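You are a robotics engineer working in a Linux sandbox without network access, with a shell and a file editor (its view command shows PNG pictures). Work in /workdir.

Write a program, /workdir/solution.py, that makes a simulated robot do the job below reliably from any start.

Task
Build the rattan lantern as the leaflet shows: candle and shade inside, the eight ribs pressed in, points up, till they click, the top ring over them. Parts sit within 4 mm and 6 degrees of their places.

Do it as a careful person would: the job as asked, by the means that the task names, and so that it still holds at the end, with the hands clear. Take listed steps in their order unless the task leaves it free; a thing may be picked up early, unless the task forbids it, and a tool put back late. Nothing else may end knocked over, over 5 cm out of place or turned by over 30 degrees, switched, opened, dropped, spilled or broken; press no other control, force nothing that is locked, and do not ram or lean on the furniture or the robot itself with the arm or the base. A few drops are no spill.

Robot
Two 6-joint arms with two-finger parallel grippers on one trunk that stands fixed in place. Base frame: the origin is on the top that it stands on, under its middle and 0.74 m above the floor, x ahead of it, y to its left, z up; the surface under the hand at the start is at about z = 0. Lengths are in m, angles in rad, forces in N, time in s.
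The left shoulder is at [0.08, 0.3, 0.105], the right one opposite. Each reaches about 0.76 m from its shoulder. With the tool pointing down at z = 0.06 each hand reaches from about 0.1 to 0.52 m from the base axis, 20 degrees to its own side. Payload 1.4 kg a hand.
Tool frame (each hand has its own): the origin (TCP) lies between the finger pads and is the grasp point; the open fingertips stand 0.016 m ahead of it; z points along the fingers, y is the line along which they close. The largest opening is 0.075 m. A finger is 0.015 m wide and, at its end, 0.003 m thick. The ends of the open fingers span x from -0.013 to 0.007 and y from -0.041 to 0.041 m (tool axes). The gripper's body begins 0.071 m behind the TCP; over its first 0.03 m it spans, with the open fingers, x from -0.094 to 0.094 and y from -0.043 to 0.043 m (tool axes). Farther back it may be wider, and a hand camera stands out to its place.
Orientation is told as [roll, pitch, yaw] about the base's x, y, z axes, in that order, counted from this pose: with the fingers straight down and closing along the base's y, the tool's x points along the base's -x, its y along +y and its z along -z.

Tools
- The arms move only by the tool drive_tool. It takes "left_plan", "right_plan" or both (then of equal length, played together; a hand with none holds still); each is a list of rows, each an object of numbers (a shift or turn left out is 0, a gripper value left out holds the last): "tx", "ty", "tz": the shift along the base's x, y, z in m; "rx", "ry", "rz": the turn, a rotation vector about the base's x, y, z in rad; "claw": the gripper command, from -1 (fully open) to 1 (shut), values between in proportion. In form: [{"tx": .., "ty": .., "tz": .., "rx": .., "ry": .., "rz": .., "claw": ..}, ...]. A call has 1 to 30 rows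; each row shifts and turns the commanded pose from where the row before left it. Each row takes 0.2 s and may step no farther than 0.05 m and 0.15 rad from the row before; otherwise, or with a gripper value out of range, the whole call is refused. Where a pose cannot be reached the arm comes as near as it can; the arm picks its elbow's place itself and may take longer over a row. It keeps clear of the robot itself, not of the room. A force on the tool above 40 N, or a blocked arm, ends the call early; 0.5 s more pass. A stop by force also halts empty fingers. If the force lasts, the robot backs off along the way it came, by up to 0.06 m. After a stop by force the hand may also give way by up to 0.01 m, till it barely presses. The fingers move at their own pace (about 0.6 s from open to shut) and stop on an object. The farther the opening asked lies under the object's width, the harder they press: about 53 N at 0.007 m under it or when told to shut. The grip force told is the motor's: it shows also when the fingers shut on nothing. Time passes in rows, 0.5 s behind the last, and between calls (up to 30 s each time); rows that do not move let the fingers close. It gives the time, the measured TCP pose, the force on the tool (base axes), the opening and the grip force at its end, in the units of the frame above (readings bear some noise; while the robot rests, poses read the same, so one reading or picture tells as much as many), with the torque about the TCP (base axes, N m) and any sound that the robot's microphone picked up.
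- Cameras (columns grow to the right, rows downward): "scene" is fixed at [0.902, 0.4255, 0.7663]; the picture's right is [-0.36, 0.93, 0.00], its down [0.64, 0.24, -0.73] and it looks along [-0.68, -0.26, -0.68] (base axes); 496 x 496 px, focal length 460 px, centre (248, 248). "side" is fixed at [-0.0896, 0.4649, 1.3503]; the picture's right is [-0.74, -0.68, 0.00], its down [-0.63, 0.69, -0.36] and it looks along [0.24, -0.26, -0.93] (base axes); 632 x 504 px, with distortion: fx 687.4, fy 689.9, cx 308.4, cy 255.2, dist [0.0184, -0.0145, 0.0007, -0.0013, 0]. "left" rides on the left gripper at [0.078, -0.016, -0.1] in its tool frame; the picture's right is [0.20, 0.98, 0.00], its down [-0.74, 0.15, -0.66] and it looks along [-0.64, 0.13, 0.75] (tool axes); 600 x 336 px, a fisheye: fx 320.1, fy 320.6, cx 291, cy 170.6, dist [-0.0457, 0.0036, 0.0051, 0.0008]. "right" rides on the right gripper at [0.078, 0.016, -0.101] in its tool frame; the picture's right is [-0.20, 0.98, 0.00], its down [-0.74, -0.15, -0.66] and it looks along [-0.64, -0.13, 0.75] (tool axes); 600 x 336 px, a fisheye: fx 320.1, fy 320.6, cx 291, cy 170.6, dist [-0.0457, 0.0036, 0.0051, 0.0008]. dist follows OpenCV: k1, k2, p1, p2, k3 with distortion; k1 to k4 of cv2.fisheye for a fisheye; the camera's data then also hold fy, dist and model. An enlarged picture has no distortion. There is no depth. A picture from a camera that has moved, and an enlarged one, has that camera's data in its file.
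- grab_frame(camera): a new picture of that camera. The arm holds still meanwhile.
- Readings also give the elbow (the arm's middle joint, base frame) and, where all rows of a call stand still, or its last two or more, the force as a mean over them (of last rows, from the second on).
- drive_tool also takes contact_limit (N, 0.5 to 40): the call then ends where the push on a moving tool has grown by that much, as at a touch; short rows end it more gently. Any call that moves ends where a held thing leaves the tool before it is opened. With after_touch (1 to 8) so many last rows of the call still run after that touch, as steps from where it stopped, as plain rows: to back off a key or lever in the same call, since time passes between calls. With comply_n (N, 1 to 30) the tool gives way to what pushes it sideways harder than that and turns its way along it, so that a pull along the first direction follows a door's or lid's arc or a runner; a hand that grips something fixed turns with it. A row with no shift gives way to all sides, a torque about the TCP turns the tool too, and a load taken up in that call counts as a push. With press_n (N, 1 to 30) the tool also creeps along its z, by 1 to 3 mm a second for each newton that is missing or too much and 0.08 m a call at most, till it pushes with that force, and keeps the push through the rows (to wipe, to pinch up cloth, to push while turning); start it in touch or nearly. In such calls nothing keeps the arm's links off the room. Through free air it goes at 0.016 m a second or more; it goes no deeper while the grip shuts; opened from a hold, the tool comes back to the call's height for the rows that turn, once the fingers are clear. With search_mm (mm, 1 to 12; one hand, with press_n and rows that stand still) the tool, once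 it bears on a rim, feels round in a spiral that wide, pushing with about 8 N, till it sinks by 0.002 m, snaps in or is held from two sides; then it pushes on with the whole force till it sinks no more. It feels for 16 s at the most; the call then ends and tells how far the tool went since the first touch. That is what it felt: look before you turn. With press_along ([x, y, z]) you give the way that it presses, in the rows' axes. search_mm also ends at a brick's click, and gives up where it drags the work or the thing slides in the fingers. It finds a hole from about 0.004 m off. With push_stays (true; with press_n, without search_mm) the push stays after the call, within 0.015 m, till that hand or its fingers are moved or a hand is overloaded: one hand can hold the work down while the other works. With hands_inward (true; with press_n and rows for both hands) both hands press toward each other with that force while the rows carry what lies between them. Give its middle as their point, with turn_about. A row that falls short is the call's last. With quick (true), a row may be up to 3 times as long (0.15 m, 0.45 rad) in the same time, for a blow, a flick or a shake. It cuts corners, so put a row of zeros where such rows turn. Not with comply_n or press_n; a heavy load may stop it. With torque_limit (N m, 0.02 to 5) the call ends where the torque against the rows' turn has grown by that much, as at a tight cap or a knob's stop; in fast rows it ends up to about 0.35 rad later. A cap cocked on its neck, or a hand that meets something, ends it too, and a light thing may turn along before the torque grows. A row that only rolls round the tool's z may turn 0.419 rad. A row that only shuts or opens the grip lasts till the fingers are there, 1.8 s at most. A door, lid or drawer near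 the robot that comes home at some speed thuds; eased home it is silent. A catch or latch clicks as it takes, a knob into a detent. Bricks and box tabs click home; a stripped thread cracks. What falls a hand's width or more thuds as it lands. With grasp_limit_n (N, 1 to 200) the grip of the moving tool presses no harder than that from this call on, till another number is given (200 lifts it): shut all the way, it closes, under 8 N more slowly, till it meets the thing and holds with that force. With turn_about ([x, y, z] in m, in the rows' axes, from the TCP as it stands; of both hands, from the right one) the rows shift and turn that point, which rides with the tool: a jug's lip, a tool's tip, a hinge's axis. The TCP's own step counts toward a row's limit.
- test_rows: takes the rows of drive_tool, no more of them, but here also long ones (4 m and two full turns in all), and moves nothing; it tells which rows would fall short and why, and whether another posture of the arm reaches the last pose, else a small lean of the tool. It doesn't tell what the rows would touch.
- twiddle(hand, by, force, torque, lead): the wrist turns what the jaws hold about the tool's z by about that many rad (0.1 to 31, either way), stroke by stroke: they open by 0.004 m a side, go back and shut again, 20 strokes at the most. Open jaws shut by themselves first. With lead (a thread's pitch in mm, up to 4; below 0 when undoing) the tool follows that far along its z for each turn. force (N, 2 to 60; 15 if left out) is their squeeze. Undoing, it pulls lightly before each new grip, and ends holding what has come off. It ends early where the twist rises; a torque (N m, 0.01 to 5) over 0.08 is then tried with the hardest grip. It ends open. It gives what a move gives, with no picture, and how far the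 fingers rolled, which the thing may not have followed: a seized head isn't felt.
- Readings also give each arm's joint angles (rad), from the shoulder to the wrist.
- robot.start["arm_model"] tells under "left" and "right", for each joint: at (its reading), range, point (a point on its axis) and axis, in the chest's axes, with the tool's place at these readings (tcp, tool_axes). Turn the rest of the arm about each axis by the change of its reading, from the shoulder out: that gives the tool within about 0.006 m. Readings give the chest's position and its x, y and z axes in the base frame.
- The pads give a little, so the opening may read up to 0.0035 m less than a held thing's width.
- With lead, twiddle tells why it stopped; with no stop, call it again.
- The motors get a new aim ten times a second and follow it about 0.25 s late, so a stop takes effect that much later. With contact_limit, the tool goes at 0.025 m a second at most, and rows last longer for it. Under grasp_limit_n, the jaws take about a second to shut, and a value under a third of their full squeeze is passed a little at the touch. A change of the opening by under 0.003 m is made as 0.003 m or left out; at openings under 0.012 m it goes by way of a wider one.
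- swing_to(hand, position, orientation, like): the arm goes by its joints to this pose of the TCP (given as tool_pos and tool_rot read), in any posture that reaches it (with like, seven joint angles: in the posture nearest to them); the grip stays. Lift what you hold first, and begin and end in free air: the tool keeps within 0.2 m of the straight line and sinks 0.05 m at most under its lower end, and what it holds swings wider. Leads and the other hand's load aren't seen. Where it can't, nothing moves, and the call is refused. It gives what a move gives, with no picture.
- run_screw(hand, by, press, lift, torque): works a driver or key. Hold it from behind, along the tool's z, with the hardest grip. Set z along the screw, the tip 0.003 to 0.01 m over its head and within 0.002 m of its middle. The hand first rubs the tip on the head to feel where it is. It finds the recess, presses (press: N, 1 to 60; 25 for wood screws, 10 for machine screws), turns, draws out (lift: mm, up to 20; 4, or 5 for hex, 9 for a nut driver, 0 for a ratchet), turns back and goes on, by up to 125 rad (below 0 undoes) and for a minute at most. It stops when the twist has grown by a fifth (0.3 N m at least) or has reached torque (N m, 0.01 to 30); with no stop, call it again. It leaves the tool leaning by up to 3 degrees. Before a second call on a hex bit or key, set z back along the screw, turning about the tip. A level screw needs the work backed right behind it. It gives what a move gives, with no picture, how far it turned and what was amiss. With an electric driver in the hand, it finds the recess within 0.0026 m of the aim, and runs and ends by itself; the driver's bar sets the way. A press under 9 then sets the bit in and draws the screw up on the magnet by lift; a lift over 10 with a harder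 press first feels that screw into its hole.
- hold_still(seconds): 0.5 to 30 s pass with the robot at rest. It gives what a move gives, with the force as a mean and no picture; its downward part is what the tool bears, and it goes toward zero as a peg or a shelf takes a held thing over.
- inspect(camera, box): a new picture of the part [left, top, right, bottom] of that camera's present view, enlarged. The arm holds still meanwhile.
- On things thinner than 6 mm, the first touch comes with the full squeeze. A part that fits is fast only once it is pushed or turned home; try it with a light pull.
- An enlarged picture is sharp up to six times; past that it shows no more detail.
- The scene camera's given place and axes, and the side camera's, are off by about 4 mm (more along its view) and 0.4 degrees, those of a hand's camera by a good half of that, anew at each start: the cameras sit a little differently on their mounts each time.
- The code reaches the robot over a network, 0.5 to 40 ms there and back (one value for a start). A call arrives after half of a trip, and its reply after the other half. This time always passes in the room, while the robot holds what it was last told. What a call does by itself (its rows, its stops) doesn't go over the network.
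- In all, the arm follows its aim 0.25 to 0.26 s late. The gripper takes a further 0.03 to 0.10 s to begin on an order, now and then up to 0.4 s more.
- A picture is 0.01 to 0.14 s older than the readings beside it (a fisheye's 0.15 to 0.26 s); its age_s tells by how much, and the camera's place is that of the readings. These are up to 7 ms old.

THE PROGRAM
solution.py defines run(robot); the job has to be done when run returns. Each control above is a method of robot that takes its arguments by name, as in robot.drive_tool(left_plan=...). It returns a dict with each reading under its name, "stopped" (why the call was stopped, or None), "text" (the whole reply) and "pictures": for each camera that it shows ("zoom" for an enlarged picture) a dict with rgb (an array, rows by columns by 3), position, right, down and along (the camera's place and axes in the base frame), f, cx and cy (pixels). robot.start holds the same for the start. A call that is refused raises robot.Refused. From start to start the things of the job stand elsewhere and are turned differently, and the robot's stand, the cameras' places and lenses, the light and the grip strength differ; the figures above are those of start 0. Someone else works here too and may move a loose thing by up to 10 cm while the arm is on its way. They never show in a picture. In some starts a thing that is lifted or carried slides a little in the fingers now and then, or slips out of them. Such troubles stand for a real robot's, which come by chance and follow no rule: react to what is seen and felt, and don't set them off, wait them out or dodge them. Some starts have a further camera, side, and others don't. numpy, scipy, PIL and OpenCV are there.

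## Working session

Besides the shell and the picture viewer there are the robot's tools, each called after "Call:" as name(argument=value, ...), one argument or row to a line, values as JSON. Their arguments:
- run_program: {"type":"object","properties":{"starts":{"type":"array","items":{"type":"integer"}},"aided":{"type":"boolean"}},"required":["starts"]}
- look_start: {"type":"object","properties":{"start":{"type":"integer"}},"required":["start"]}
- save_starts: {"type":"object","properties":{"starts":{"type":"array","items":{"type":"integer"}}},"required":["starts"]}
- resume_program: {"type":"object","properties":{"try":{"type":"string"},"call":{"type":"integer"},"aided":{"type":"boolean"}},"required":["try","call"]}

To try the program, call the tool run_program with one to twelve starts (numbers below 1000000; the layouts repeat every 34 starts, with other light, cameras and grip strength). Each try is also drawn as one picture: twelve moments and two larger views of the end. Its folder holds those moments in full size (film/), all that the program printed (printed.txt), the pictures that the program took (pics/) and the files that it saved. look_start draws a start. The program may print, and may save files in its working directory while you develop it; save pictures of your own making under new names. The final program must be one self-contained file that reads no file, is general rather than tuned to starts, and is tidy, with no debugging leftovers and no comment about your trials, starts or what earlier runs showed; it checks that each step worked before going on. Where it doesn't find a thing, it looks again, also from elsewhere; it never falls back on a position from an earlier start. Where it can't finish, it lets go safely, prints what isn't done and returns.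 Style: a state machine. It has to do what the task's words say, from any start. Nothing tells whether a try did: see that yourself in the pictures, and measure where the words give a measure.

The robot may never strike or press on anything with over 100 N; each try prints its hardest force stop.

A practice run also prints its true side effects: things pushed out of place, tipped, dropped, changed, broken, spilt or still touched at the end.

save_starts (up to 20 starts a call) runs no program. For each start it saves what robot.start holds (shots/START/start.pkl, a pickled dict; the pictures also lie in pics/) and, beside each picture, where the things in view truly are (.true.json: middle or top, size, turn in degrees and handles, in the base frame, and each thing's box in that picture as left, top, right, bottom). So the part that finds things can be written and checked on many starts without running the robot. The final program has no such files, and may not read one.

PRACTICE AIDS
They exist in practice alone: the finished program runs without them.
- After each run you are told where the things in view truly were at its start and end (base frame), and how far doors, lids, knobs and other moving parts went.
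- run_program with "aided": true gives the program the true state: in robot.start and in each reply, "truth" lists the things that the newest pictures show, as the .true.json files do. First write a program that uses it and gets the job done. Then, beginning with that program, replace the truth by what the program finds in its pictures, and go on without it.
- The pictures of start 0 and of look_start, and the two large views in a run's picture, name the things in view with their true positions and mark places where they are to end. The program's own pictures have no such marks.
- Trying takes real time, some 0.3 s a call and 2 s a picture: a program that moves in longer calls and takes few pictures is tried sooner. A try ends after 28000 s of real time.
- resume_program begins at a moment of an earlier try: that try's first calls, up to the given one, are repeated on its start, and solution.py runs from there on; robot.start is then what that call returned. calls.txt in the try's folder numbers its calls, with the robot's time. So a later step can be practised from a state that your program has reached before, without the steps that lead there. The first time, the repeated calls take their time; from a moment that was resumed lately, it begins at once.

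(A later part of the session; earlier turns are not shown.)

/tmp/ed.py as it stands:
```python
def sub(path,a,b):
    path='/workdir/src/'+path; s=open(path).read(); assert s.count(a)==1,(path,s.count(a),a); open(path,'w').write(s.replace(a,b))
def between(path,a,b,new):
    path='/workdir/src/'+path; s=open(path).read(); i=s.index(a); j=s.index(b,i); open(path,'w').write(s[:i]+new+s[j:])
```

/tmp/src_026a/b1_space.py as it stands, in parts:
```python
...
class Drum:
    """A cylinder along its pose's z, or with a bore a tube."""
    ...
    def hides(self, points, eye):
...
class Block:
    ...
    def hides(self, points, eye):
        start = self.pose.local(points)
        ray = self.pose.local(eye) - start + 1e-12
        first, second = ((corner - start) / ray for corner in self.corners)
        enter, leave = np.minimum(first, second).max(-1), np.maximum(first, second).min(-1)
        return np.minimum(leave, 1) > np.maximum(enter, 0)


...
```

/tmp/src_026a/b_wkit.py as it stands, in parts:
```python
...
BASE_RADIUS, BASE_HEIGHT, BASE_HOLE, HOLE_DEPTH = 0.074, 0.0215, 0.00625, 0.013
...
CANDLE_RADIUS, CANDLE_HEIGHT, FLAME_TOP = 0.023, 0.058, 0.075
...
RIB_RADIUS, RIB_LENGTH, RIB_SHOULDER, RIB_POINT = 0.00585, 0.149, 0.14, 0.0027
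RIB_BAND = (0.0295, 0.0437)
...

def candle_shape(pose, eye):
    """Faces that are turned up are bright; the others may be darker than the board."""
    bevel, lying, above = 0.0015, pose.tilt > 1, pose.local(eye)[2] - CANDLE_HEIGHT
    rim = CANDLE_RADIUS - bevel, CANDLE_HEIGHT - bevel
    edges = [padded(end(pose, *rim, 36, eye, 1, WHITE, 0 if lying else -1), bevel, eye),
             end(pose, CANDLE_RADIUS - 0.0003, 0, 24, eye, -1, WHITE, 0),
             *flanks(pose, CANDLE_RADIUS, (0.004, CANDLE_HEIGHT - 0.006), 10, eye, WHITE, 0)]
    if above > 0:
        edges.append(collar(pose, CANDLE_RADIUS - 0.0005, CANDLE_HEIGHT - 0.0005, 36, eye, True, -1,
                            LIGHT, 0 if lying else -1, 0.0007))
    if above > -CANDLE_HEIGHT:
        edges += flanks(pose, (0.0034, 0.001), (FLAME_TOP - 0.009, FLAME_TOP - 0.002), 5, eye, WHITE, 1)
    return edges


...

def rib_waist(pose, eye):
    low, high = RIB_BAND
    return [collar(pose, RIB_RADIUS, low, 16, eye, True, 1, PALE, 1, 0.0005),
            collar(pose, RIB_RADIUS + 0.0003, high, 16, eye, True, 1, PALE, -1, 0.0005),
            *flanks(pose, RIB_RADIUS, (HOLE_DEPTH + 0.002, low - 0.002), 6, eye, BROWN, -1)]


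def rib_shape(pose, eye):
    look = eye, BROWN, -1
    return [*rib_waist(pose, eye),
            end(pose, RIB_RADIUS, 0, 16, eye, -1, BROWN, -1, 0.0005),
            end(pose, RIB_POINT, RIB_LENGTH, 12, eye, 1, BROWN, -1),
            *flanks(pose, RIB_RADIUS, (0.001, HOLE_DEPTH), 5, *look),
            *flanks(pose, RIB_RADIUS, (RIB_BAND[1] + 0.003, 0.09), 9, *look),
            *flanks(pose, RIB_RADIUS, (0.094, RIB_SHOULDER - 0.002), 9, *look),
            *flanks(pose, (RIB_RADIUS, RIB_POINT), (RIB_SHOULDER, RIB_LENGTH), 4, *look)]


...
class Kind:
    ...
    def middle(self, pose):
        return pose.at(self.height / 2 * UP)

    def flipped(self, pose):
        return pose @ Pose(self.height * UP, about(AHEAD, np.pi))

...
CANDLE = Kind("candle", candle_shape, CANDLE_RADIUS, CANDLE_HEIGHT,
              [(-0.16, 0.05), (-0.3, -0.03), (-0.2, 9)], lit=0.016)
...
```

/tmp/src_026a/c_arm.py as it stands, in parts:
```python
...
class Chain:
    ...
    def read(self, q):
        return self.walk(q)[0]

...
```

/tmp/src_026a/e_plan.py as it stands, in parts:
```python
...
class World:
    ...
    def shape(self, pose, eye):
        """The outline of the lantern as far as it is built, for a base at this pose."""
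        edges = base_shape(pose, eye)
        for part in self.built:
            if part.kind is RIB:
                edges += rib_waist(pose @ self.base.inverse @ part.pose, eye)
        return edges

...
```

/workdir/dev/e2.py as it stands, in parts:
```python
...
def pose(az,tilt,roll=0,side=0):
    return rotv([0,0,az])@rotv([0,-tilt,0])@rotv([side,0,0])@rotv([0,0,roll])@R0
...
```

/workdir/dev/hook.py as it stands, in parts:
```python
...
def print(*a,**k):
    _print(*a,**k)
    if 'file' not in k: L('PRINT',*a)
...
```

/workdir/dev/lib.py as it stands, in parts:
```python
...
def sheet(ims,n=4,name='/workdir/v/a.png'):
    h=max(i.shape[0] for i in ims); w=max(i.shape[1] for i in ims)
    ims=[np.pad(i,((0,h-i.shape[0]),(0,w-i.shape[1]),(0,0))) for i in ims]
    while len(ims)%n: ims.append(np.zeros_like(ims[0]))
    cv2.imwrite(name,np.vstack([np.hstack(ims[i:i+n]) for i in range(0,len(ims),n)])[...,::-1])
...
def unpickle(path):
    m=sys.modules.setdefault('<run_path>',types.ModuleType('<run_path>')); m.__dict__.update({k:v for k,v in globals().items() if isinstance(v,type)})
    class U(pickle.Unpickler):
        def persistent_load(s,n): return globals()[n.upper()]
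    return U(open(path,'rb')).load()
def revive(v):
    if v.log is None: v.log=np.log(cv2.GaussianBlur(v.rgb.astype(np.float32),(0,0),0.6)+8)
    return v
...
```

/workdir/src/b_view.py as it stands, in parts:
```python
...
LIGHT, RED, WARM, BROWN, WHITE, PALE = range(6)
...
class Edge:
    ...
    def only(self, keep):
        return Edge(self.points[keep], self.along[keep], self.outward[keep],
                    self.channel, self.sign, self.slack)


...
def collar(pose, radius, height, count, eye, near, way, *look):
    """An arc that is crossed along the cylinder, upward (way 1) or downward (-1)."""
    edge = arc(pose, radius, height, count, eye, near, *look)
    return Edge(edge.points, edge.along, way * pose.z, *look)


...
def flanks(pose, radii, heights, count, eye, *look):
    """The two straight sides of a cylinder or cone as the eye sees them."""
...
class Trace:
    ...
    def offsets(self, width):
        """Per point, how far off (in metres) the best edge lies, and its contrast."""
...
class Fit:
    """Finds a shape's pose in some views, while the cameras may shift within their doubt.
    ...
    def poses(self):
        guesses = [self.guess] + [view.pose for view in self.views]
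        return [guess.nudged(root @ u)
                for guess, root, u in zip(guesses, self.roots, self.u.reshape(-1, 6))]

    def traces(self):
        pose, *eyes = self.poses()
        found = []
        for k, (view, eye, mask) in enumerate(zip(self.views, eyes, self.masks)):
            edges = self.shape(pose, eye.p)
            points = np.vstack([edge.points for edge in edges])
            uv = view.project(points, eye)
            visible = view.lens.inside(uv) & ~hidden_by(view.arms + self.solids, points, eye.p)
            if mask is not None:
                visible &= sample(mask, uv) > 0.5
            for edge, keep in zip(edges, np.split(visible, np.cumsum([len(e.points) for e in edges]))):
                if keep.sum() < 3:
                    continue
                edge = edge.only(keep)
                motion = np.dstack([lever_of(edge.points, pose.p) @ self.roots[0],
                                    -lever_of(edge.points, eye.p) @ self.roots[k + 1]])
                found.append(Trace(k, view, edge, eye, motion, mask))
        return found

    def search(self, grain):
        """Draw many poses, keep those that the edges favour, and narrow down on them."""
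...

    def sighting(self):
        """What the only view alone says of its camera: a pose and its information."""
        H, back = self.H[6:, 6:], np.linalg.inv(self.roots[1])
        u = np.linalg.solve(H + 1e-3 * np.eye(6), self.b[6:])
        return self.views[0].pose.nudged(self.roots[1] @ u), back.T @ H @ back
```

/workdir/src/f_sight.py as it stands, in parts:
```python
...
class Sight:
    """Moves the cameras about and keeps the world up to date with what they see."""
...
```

```bash
cd /workdir && python3 - <<'E'
import cv2,glob,numpy as np
exec(open('/workdir/dev/lib.py').read())
fs=['runs/027_start69/my_side.png','runs/027_start69/my_scene.png']+sorted(glob.glob('runs/026_start69/f079*'))+sorted(glob.glob('runs/026_start69/f06[46]*'))+sorted(glob.glob('runs/026_start69/f05[3-9]*'))
print(fs)
ims=[cv2.resize(cv2.imread(f),(320,320))[...,::-1] for f in fs[:16]]
sheet(ims,4)
E
sed -n 30,123p runs/026_start69/log.txt | grep -i -E "candle|plan|refind" | cut -c1-220
```

```text
['runs/027_start69/my_side.png', 'runs/027_start69/my_scene.png', 'runs/026_start69/f079_candle_0.jpg', 'runs/026_start69/f079_candle_1.jpg', 'runs/026_start69/f079_candle_2.jpg', 'runs/026_start69/f064_candle_0.jpg', 'runs/026_start69/f066_candle_0.jpg', 'runs/026_start69/f053_ring_0.jpg', 'runs/026_start69/f053_ring_1.jpg', 'runs/026_start69/f053_ring_2.jpg', 'runs/026_start69/f053_ring_3.jpg', 'runs/026_start69/f053_ring_4.jpg', 'runs/026_start69/f054_ring_0.jpg', 'runs/026_start69/f054_ring_1.jpg', 'runs/026_start69/f054_ring_2.jpg', 'runs/026_start69/f054_ring_3.jpg', 'runs/026_start69/f054_ring_4.jpg', 'runs/026_start69/f055_ring_0.jpg', 'runs/026_start69/f055_ring_1.jpg', 'runs/026_start69/f055_ring_2.jpg', 'runs/026_start69/f055_ring_3.jpg', 'runs/026_start69/f055_ring_4.jpg', 'runs/026_start69/f056_candle_0.jpg',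 'runs/026_start69/f057_candle_0.jpg', 'runs/026_start69/f058_candle_0.jpg', 'runs/026_start69/f059_candle_0.jpg']
[  72 c63]    cand candle [(0.37, [144, 176, -12], 4), (0.31, [470, 95, -3], 14), (0.2, [483, 227, -2], 3)]
[  72 c63]    f12 candle 0.22 le21/45 sc10/73 le7/74 ri17/73 le19/75 at [137.8, 187.9, -21.6] d [-5.7, 11.9, -9.6] tilt [-1.2, -8.9] sd [0.8, 0.7, 1.1, 11.6]
[  73 c63]    f13 candle 0.18 le6/40 sc11/71 le15/74 ri16/74 le12/74 at [137.4, 188.4, -20.5] d [-0.5, 0.5, 1.1] tilt [-3.6, -10.5] sd [0.9, 0.9, 1.1, 19.2]
[  74 c63]    f14 candle 0.18 sc10/75 le9/74 ri13/73 le17/72 ri14/74 at [507.3, 87.5, -16.3] d [36.9, -7.9, -13.4] tilt [-10.7, 17.2] sd [2.1, 1.4, 2.0, 17.4]
[  76 c63]    f15 candle 0.19 sc13/75 le10/74 ri13/73 le16/72 ri13/74 at [508.6, 89.9, -18.4] d [1.3, 2.4, -2.1] tilt [-11.2, 14.8] sd [1.9, 1.1, 1.7, 14.9]
[  78 c63]    f16 candle 0.22 sc16/74 le15/74 le13/71 le13/17 le8/62 at [516.3, 222.9, 9.7] d [33.4, -4.3, 11.8] tilt [-15.3, 18.1] sd [1.4, 1.2, 1.5, 18.0]
[  79 c63]    f17 candle 0.21 sc15/74 le13/73 le14/71 le12/17 le7/63 at [518.3, 222.1, 8.6] d [1.9, -0.7, -1.1] tilt [-15.4, 18.2] sd [1.4, 1.1, 1.4, 18.9]
[  81 c63]    cand candle [(0.62, [176, 185, 20], 85), (0.44, [457, 78, 25], 86)]
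[  82 c63]    f18 candle 0.78 le45/59 sc53/75 le40/47 ri37/46 le32/39 at [176.3, 180.9, 20.7] d [0.4, -4.5, 0.9] tilt [-57.3, -2.0] sd [0.5, 0.6, 0.9, 195.1]
[  85 c63]    f19 candle 0.77 le40/57 sc54/75 le40/47 ri34/46 le35/39 at [176.5, 181.1, 21.6] d [0.2, 0.1, 0.9] tilt [-57.2, -2.4] sd [0.5, 0.6, 0.9, 79.9]
[  86 c63]    f20 candle 0.81 le48/48 sc40/49 le54/74 ri49/74 le33/33 at [119.5, 179.1, 21.6] d [0.3, 5.0, -2.8] tilt [57.2, 2.2] sd [0.5, 0.6, 0.8, 195.2]
[  88 c63]    f21 candle 0.80 le47/48 sc39/48 le53/74 ri50/74 le33/33 at [119.5, 179.1, 21.5] d [0.0, -0.0, -0.0] tilt [57.2, 2.3] sd [0.5, 0.6, 0.8, 79.9]
[  89 c63]    f22 candle 0.35 sc21/47 le14/48 ri18/48 le10/48 ri20/46 at [472.8, 123.2, 53.7] d [16.2, 45.6, 28.6] tilt [51.5, 23.7] sd [1.6, 1.0, 1.8, 175.9]
[  91 c63]    f23 candle 0.28 sc18/47 le6/46 ri21/47 le5/48 ri15/48 at [477.6, 128.5, 62.1] d [4.8, 5.3, 8.4] tilt [53.7, 17.4] sd [1.6, 1.0, 1.9, 76.2]
[  94 c63]    f24 candle 0.25 sc27/75 le8/74 ri22/74 le6/49 ri21/74 at [487.8, 167.7, 52.9] d [-9.5, 49.0, 23.9] tilt [-11.0, -55.3] sd [1.6, 1.1, 1.7, 40.4]
[  96 c63]    f25 candle 0.29 sc16/73 le21/75 ri26/75 le5/48 ri28/74 at [497.3, 175.0, 56.2] d [9.5, 7.2, 3.4] tilt [-12.0, -54.3] sd [1.8, 1.1, 1.5, 21.9]
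[ 204 c63]   plan c2.3 left part [119.5, 179.1, 21.5] lean 90 lift 0.08 goal [-64.0, 236.4, 23.0] seat False q [6.0, -27.0, 148.0, 42.0, 96.0, -72.0]
[ 204 c63] STATE approach candle left w3.4
[ 214 c66]    f56 candle 0.75 le55/73 at [115.3, 177.6, 23.0] d [-4.1, -1.5, 1.5] tilt [57.2, 2.3] sd [0.5, 0.4, 0.5, 80.4]
[ 214 c66]    f57 candle 0.78 le57/73 at [115.2, 177.5, 22.8] d [-4.3, -1.5, 1.3] tilt [57.2, 2.3] sd [0.5, 0.4, 0.5, 85.5]
[ 214 c66]   refind True 4.7
[ 217 c70]    f58 candle 0.97 le44/46 at [117.4, 180.2, 22.7] d [2.0, 2.6, -0.3] tilt [57.2, 1.6] sd [0.4, 0.4, 0.5, 80.7]
[ 217 c70]    f59 candle 0.97 le44/46 at [117.5, 180.3, 22.7] d [2.1, 2.7, -0.3] tilt [57.2, 1.5] sd [0.4, 0.4, 0.5, 85.8]
[ 217 c70]   refind False 3.1
[ 217 c70] STATE grasp candle left w66.1
[ 219 c72]    f60 candle 0.90 le42/47 at [116.3, 179.5, 20.3] d [-1.1, -0.7, -2.5] tilt [57.2, 1.1] sd [0.4, 0.4, 0.5, 81.0]
[ 219 c72]    f61 candle 0.92 le43/47 at [116.2, 179.5, 20.3] d [-1.1, -0.7, -2.5] tilt [57.2, 1.0] sd [0.4, 0.4, 0.5, 86.1]
[ 219 c72]   refind False 2.8
[ 221 c74]    f62 candle 0.88 le41/47 at [116.3, 179.1, 21.2] d [-0.0, -0.4, 0.9] tilt [57.3, 1.3] sd [0.4, 0.4, 0.5, 81.3]
[ 221 c74]    f63 candle 0.90 le42/47 at [116.2, 179.1, 20.6] d [-0.2, -0.4, 0.4] tilt [57.3, 1.3] sd [0.4, 0.4, 0.6, 86.3]
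[ 221 c74]   refind False 1.2
[ 223 c76] STATE carry candle left w44.2
[ 226 c77] STATE lay_aside candle left w44.2
[ 228 c80] PRINT The candle is laid down, to be taken anew.
```

View /workdir/v/a.png

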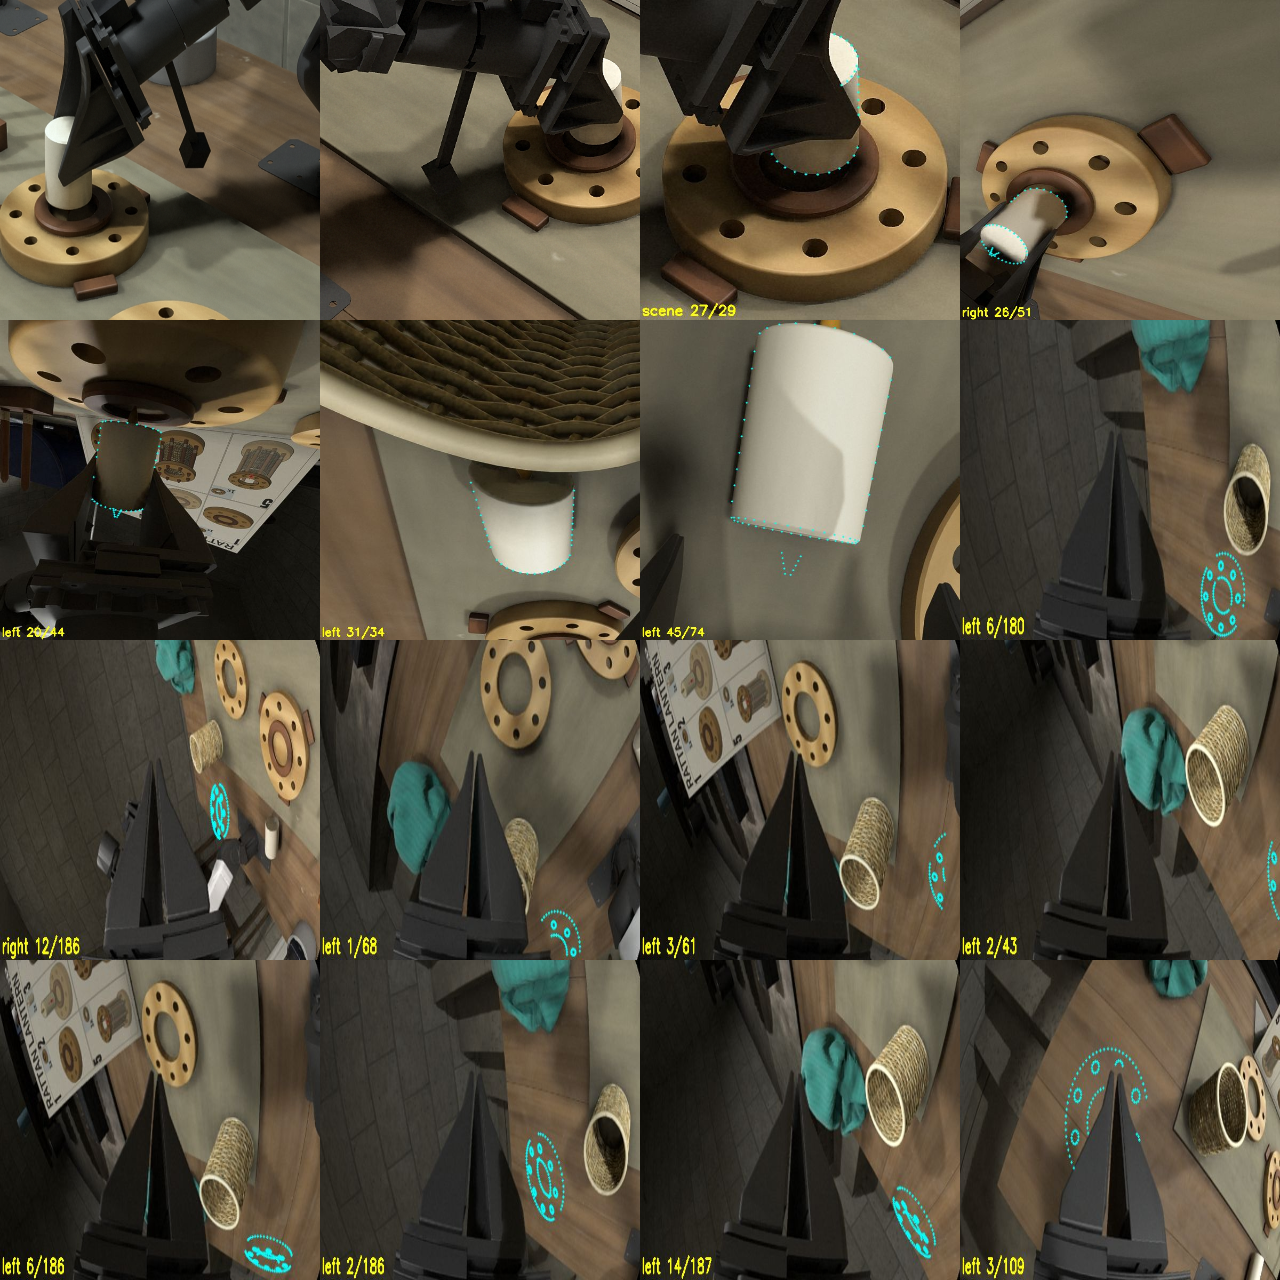

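```bash
cd /workdir && python3 - <<'E'
exec(open('/tmp/ed.py').read())
sub('b_view.py','''    def traces(self):
        pose, *eyes = self.poses()
        found = []
        for k, (view, eye, mask) in enumerate(zip(self.views, eyes, self.masks)):
            edges = self.shape(pose, eye.p)
            points = np.vstack([edge.points for edge in edges])
''','''    def traces(self, shape=None):
        pose, *eyes = self.poses()
        found = []
        for k, (view, eye, mask) in enumerate(zip(self.views, eyes, self.masks)):
            edges = (shape or self.shape)(pose, eye.p)
            points = np.vstack([edge.points for edge in edges])
''')
sub('b_view.py','''    def sighting(self):
''','''    def boldness(self, mark):
        """How strongly a mark on the shape stands out; middling where it is out of sight."""
        contrasts = [trace.offsets(0.002)[1] for trace in self.traces(mark)]
        return np.clip(np.concatenate([[0.25] * 3, *contrasts]), 0, 1).mean()

    def sighting(self):
''')
sub('b_wkit.py','''def candle_shape(pose, eye):
''','''def flame(pose, eye):
    body = Drum(pose, CANDLE_RADIUS, 0, CANDLE_HEIGHT)
    edges = flanks(pose, (0.0034, 0.001), (FLAME_TOP - 0.009, FLAME_TOP - 0.002), 5, eye, WHITE, 1)
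    return [edge.only(~body.hides(edge.points, eye)) for edge in edges]


def candle_shape(pose, eye):
''')
sub('b_wkit.py','''             *flanks(pose, CANDLE_RADIUS, (0.004, CANDLE_HEIGHT - 0.006), 10, eye, WHITE, 0)]
''','''             *flanks(pose, CANDLE_RADIUS, (0.004, CANDLE_HEIGHT - 0.006), 10, eye, WHITE, 0),
             *flame(pose, eye)]
''')
sub('b_wkit.py','''    if above > -CANDLE_HEIGHT:
        edges += flanks(pose, (0.0034, 0.001), (FLAME_TOP - 0.009, FLAME_TOP - 0.002), 5, eye, WHITE, 1)
''','')
between('b_wkit.py','def rib_waist','def rib_shape','''def rib_band(pose, eye):
    return [collar(pose, RIB_RADIUS, RIB_BAND[0], 16, eye, True, 1, PALE, 1, 0.0005),
            collar(pose, RIB_RADIUS + 0.0003, RIB_BAND[1], 16, eye, True, 1, PALE, -1, 0.0005)]


def rib_waist(pose, eye):
    heights = HOLE_DEPTH + 0.002, RIB_BAND[0] - 0.002
    return rib_band(pose, eye) + flanks(pose, RIB_RADIUS, heights, 6, eye, BROWN, -1)


''')
E
cat > /tmp/q.py <<'E'
exec(open('/workdir/dev/lib.py').read())
kind=globals()[sys.argv[1].upper()]; mark=flame if kind is CANDLE else rib_band
F0=Fit.__init__; ims=[]
def fi(s,views,shape,pose,*a,**k):
    F0(s,views,shape,pose,*a,**k)
    if s.proof>.55 and s.pose.tilt>1:
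        print('  ',np.round(kind.middle(s.pose)*1e3),s.pose.z,f'p{s.proof:.2f} own {s.boldness(mark):.2f} flipped {s.boldness(lambda p,e: mark(kind.flipped(p),e)):.2f}',end=' | ')
        for v in range(len(views)):
            c=[np.clip(t.offsets(.002)[1],0,1) for t in s.traces(mark) if t.index==v]; print(f'{np.concatenate(c).mean():.2f}' if c else '-',end=' ')
        print()
Fit.__init__=fi
for f in sys.argv[2:]:
    vs,W=unpickle(f); vs=[revive(v) for v in vs]; S=Sight(None); S.world=W
    if not W.built: W.loose=[]
    print(f); S.search(vs,kind)
E
export OMP_NUM_THREADS=1 OPENBLAS_NUM_THREADS=1
ls runs/026_start69/views* runs/026_start76/views*
python3 /tmp/q.py candle $(grep -E 'start(1|8|35|42)/' /tmp/first_views.txt) runs/026_start69/views_63.pkl $(ls runs/026_start76/views* | head -1) runs/025_start35/views_95.pkl > /tmp/a.txt 2>&1 &
python3 /tmp/q.py rib runs/025_start34/views_1156.pkl runs/025_start62/views_{663,1017}.pkl > /tmp/b.txt 2>&1; wait; cat /tmp/a.txt /tmp/b.txt; python3 dev/cases.py runs/025* 2>&1 | head -60
```

```text
runs/026_start69/views_63.pkl
runs/026_start76/views_62.pkl
runs/017_start1/views_57.pkl
   [148. 181.  23.] [-1.   -0.02 -0.02] p0.90 own 0.46 flipped 0.04 | - 0.31 0.67 - - 
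   [148. 181.  23.] [-1.    0.   -0.03] p0.87 own 0.53 flipped 0.05 | - 0.54 0.60 - - 
   [149. 181.  22.] [ 1.    0.03 -0.03] p0.74 own 0.05 flipped 0.52 | 0.00 0.06 0.13 0.01 0.00 
   [149. 181.  23.] [ 1.    0.03 -0.03] p0.74 own 0.06 flipped 0.52 | 0.00 0.09 0.13 0.01 0.00 
runs/017_start8/views_55.pkl
   [147. 441.  24.] [-1.    0.05 -0.03] p0.88 own 0.35 flipped 0.03 | - 0.03 - 0.58 - 
   [146. 441.  23.] [-1.    0.05 -0.03] p0.85 own 0.35 flipped 0.03 | - 0.03 - 0.57 - 
   [147. 441.  23.] [ 1.   -0.02 -0.02] p0.72 own 0.03 flipped 0.26 | 0.02 0.01 0.00 0.01 - 
   [147. 441.  23.] [ 1.   -0.02 -0.03] p0.74 own 0.03 flipped 0.19 | 0.02 0.01 0.00 0.01 - 
runs/019_start35/views_62.pkl
   [147. 188.  22.] [-1.   -0.02 -0.02] p0.89 own 0.62 flipped 0.05 | 0.57 0.61 0.55 0.88 - 
   [146. 188.  22.] [-1.   -0.02 -0.02] p0.86 own 0.61 flipped 0.04 | 0.60 0.50 0.60 0.83 - 
   [147. 188.  22.] [ 1.    0.04 -0.04] p0.78 own 0.06 flipped 0.49 | 0.03 0.06 0.04 0.09 0.00 
   [147. 188.  22.] [ 1.    0.03 -0.01] p0.76 own 0.04 flipped 0.51 | 0.00 0.06 0.02 0.04 0.00 
runs/021_start42/views_62.pkl
   [134. 440.  22.] [ 1.   -0.   -0.04] p0.78 own 0.03 flipped 0.45 | 0.05 0.00 0.00 0.00 0.00 
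   [134. 440.  22.] [ 1.   -0.   -0.04] p0.76 own 0.02 flipped 0.49 | 0.04 0.00 0.00 0.00 0.00 
   [134. 440.  23.] [-1.    0.02 -0.02] p0.95 own 0.66 flipped 0.02 | 0.79 - - - - 
   [134. 440.  23.] [-1.    0.02 -0.02] p0.93 own 0.60 flipped 0.02 | 0.70 - - - - 
runs/024_start35/views_59.pkl
   [149. 186.  23.] [1.   0.02 0.03] p0.78 own 0.04 flipped 0.57 | 0.10 0.04 0.00 0.00 0.00 
   [148. 186.  22.] [1.   0.02 0.  ] p0.78 own 0.04 flipped 0.62 | 0.07 0.05 0.00 0.00 0.00 
   [148. 186.  22.] [-1.   -0.02 -0.01] p0.88 own 0.55 flipped 0.04 | 0.68 0.56 - - 0.48 
   [148. 186.  22.] [-1.   -0.05  0.  ] p0.86 own 0.51 flipped 0.06 | 0.55 0.52 - - 0.55 
runs/024_start42/views_62.pkl
   [136. 439.  25.] [-1.    0.02 -0.01] p0.95 own 0.25 flipped 0.02 | - - - - - 
   [136. 439.  25.] [-1.    0.02 -0.01] p0.95 own 0.25 flipped 0.03 | - - - - - 
   [136. 439.  24.] [ 1.    0.   -0.03] p0.76 own 0.03 flipped 0.25 | 0.00 0.00 0.07 0.00 0.01 
   [137. 439.  25.] [ 1.    0.   -0.03] p0.76 own 0.03 flipped 0.25 | 0.00 0.00 0.06 0.00 0.00 
runs/025_start35/views_61.pkl
   [148. 185.  22.] [-1.   -0.03 -0.01] p0.88 own 0.64 flipped 0.04 | 0.68 0.64 - - 0.73 
   [148. 185.  23.] [-1.   -0.03 -0.01] p0.86 own 0.56 flipped 0.04 | 0.68 0.62 - - 0.47 
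   [148. 186.  22.] [ 1.    0.04 -0.01] p0.79 own 0.04 flipped 0.50 | 0.05 0.04 0.00 0.00 - 
   [148. 186.  22.] [ 1.    0.05 -0.01] p0.78 own 0.04 flipped 0.53 | 0.08 0.03 0.00 0.00 - 
runs/026_start69/views_63.pkl
   [147. 180.  21.] [-1.   -0.04 -0.02] p0.85 own 0.60 flipped 0.03 | 0.74 0.56 - - - 
   [148. 180.  21.] [-1.   -0.04 -0.03] p0.81 own 0.58 flipped 0.04 | 0.49 0.78 - - - 
   [148. 180.  20.] [ 1.    0.03 -0.05] p0.90 own 0.08 flipped 0.76 | 0.08 - 0.00 0.09 - 
   [148. 180.  20.] [ 1.    0.04 -0.05] p0.89 own 0.07 flipped 0.72 | 0.07 - 0.00 0.08 - 
runs/026_start76/views_62.pkl
   [140. 439.  26.] [ 1.   -0.02  0.  ] p0.71 own 0.04 flipped 0.69 | 0.01 0.01 0.00 0.00 0.14 
   [140. 438.  26.] [ 1.   -0.02  0.  ] p0.69 own 0.04 flipped 0.69 | 0.01 0.01 0.00 0.00 0.11 
   [140. 438.  27.] [-1.    0.02 -0.04] p0.93 own 0.69 flipped 0.03 | - - - 0.87 0.64 
   [140. 439.  27.] [-1.    0.02 -0.01] p0.95 own 0.74 flipped 0.04 | - - - 0.96 0.68 
runs/025_start35/views_95.pkl
   [153. 231.  22.] [ 0.98  0.21 -0.06] p0.77 own 0.05 flipped 0.52 | 0.00 0.13 - 0.02 0.00 
   [153. 231.  22.] [ 0.98  0.2  -0.05] p0.75 own 0.05 flipped 0.53 | 0.00 0.10 - 0.05 0.00 
   [153. 231.  23.] [-0.98 -0.19 -0.03] p0.83 own 0.57 flipped 0.03 | 0.41 0.58 0.85 0.55 - 
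   [153. 231.  23.] [-0.98 -0.22 -0.03] p0.79 own 0.59 flipped 0.03 | 0.52 0.66 0.87 0.39 - 
   [ 611. -734.   60.] [ 0.39 -0.88 -0.28] p0.64 own 0.25 flipped 0.16 | - - - - - 
runs/025_start34/views_1156.pkl
   [421. 109.  11.] [0.08 1.   0.04] p0.73 own 0.16 flipped 0.59 | 0.17 0.27 0.08 0.09 0.14 
   [421. 108.  11.] [-0.09 -1.   -0.02] p0.98 own 0.73 flipped 0.15 | 0.72 0.72 0.77 0.69 0.85 
   [421. 108.  11.] [-0.09 -1.   -0.02] p0.96 own 0.67 flipped 0.14 | 0.72 0.57 0.72 0.65 0.77 
   [420. 111.  14.] [0.08 1.   0.04] p0.73 own 0.14 flipped 0.61 | 0.12 0.23 0.12 0.09 0.12 
   [421. 110.  12.] [0.08 1.   0.06] p0.73 own 0.14 flipped 0.66 | 0.06 0.24 0.06 0.19 0.14 
   [420. 109.  14.] [-0.09 -1.   -0.03] p0.92 own 0.66 flipped 0.17 | 0.69 0.54 0.75 0.68 0.68 
runs/025_start62/views_663.pkl
   [358. 143.  14.] [-0.79  0.61  0.01] p0.84 own 0.59 flipped 0.14 | 0.65 0.60 0.63 0.58 0.54 
   [362. 139.  14.] [ 0.79 -0.61 -0.01] p0.71 own 0.12 flipped 0.38 | 0.08 0.07 0.14 0.15 0.13 
runs/025_start62/views_1017.pkl
   [362. 139.  14.] [ 0.79 -0.61 -0.02] p0.70 own 0.12 flipped 0.47 | 0.10 0.11 0.15 0.10 0.10 
   [357. 143.  14.] [-0.79  0.61  0.01] p0.84 own 0.57 flipped 0.12 | 0.58 0.48 0.52 0.52 0.82 
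   [362. 140.  15.] [ 0.79 -0.61 -0.02] p0.70 own 0.14 flipped 0.47 | 0.15 0.17 0.12 0.15 0.11 
   [357. 143.  14.] [-0.79  0.61  0.02] p0.81 own 0.59 flipped 0.15 | 0.57 0.56 0.55 0.54 0.78 
runs/025_start34 65ca 65sh 65ri ->[245.5,378.4,9.0] 
  DROP candle grasp 3 9 [-72.0, 234.: ->[224.1,505.9,9.3] 
  DROP shade carry 19 19 [-1.0, 2.0,: 142sh 176sh 231sh 245sh 278sh 339sh 353sh 385sh 442sh 456sh 492sh 551sh 564sh 597sh 660sh 673sh 705sh 767sh 780sh 814sh 872sh 885sh 919sh 977sh 991sh 1025sh 1052sh ->[312.4,141.3,27.0] 
  DROP rib carry 21 28 [56.0, 45.0, : 1121ri 1156ri ->[363.2,-155.8,4.4] 
  DROP rib grasp 3 10 [49.0, -246.0,: 1265ri ->[427.1,184.6,15.3] 
  DROP rib carry 3 9 [65.0, -185.0, : 1386ri ->[278.3,-155.2,6.1] 
  DROP rib grasp 5 9 [-36.0, -357.0,: 1547ri ->[278.3,-211.2,10.3] 
  DROP ring carry 8 16 [69.0, 80.0, : 1659ri ->[428.0,322.9,8.4] 
  grasp: the left arm stopped: stopp: 1684ri ->[432.7,317.6,9.6]
runs/025_start35 61ca 61sh 61ri ->[175.3,186.4,21.5] 
  DROP candle carry 3 10 [-115.0, 58: 95ca 128ca ->[181.1,236.4,23.2] 
  DROP shade grasp 6 10 [-74.0, 348.: 213sh ->[244.5,495.1,10.0] 
  DROP rib carry 7 22 [149.0, -187.0: 275ri ->[370.9,-151.1,8.2] 
  DROP rib carry 18 19 [58.0, -62.0,: 473ri ->[370.5,-95.3,5.4] 
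  approach: the rib is not where it : 635ri ->[458.8,-57.3,12.6] 
  DROP rib grasp 6 10 [139.0, -210.0: 665ri ->[364.9,0.8,14.2] 
  DROP ring carry 5 14 [86.0, 116.0,: 773ri ->[417.2,276.4,12.8]
runs/025_start36 64ca 64sh 64ri ->[196.9,426.0,9.8] 
  DROP candle grasp 7 10 [-115.0, 27: 93ca ->[199.7,427.8,10.2] 
  DROP shade grasp 5 10 [-9.0, 334.0: 160sh ->[303.0,484.8,10.3] 
  DROP rib grasp 7 8 [50.0, -354.0, : 262ri ->[367.2,-41.9,11.0] 
  DROP rib grasp 9 10 [-32.0, -194.0: 382ri ->[279.2,-45.1,7.7] 
  DROP ring carry 6 15 [74.0, 82.0, : 630ri 666ri 731ri 744ri ->[388.4,224.1,67.7] 
  approach: the ring is not where it: 760ri ->[389.5,224.5,69.4]
runs/025_start38 68ca 68sh 68ri ->[229.1,350.4,9.3] 
  DROP candle carry 12 14 [-1.0, 23.: 101ca ->[314.6,189.0,37.6] 
  DROP shade carry 12 17 [17.0, 117.: 165sh ->[166.9,342.5,46.6] 
  grasp: the shade is not in the fin: 192sh 226sh ->[167.9,256.0,45.9] 
  approach: the shade is not where i: 245sh 280sh 345sh 359sh ->[168.0,258.0,43.3] 
  DROP rib grasp 3 9 [51.0, -361.0, : 432ri ->[381.3,-156.7,3.1] 
  DROP rib carry 12 14 [68.0, 33.0, : 501ri ->[296.6,-211.4,4.8] 
  DROP rib grasp 3 8 [-32.0, -195.0,: 564ri ->[293.1,-99.1,6.1] 
  DROP rib carry 5 15 [118.0, -247.0: 675ri ->[293.6,-40.9,7.3] 
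  DROP rib carry 4 11 [2.0, -161.0, : 737ri ->[366.0,-70.3,10.7] 
  approach: the rib is not where it : 756ri ->[437.5,-109.1,18.7] 
  approach: the rib is not where it : 904ri 936ri
runs/025_start53 66ca 66sh 66ri ->[238.2,347.3,9.8] 
  DROP candle grasp 5 8 [-85.0, 253.: 93ca ->[237.7,347.4,10.0] 
  DROP shade carry 7 20 [64.0, 260.0: 156sh ->[438.5,429.9,53.7] 
  approach: the shade is not where i: 172sh 204sh ->[438.7,430.8,55.6] 
  grasp: the shade's place is unsure: 231sh ->[502.4,435.4,52.3] 
  approach: the shade is not where i: 247sh
runs/025_start62 66ca 66sh 66ri ->[203.5,152.2,9.4] 
  DROP candle grasp 6 10 [-113.0, 10: 97ca ->[202.3,150.5,9.8] 
  approach: the shade is not where i: 150sh ->[322.1,348.2,8.5] 
  DROP shade carry 8 17 [60.0, 162.0: 180sh 214sh 267sh 280sh 314sh 372sh 385sh 421sh 482sh ->[431.0,59.4,54.3] 
  approach: the shade is not where i: 501sh ->[533.3,83.3,53.2] 
  grasp: the shade is not in the fin: 529sh 561sh ->[470.6,166.5,52.5] 
  DROP rib carry 18 19 [58.0, 47.0, : 628ri 663ri ->[367.9,-195.7,3.4] 
  DROP rib carry 7 13 [-94.0, -13.0,: 764ri ->[372.7,-255.1,5.1] 
  DROP rib grasp 6 10 [-37.0, -248.0: 832ri ->[284.0,-201.8,5.7] 
  approach: the rib is not where it : 919ri 953ri 1017ri ->[284.1,-309.3,6.8] 
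  DROP rib carry 12 14 [63.0, -91.0,: 1047ri 1082ri 1138ri ->[416.9,96.6,12.0] 
  DROP ring carry 7 14 [73.0, 84.0, : 1338ri ->[449.3,214.7,10.2]
```

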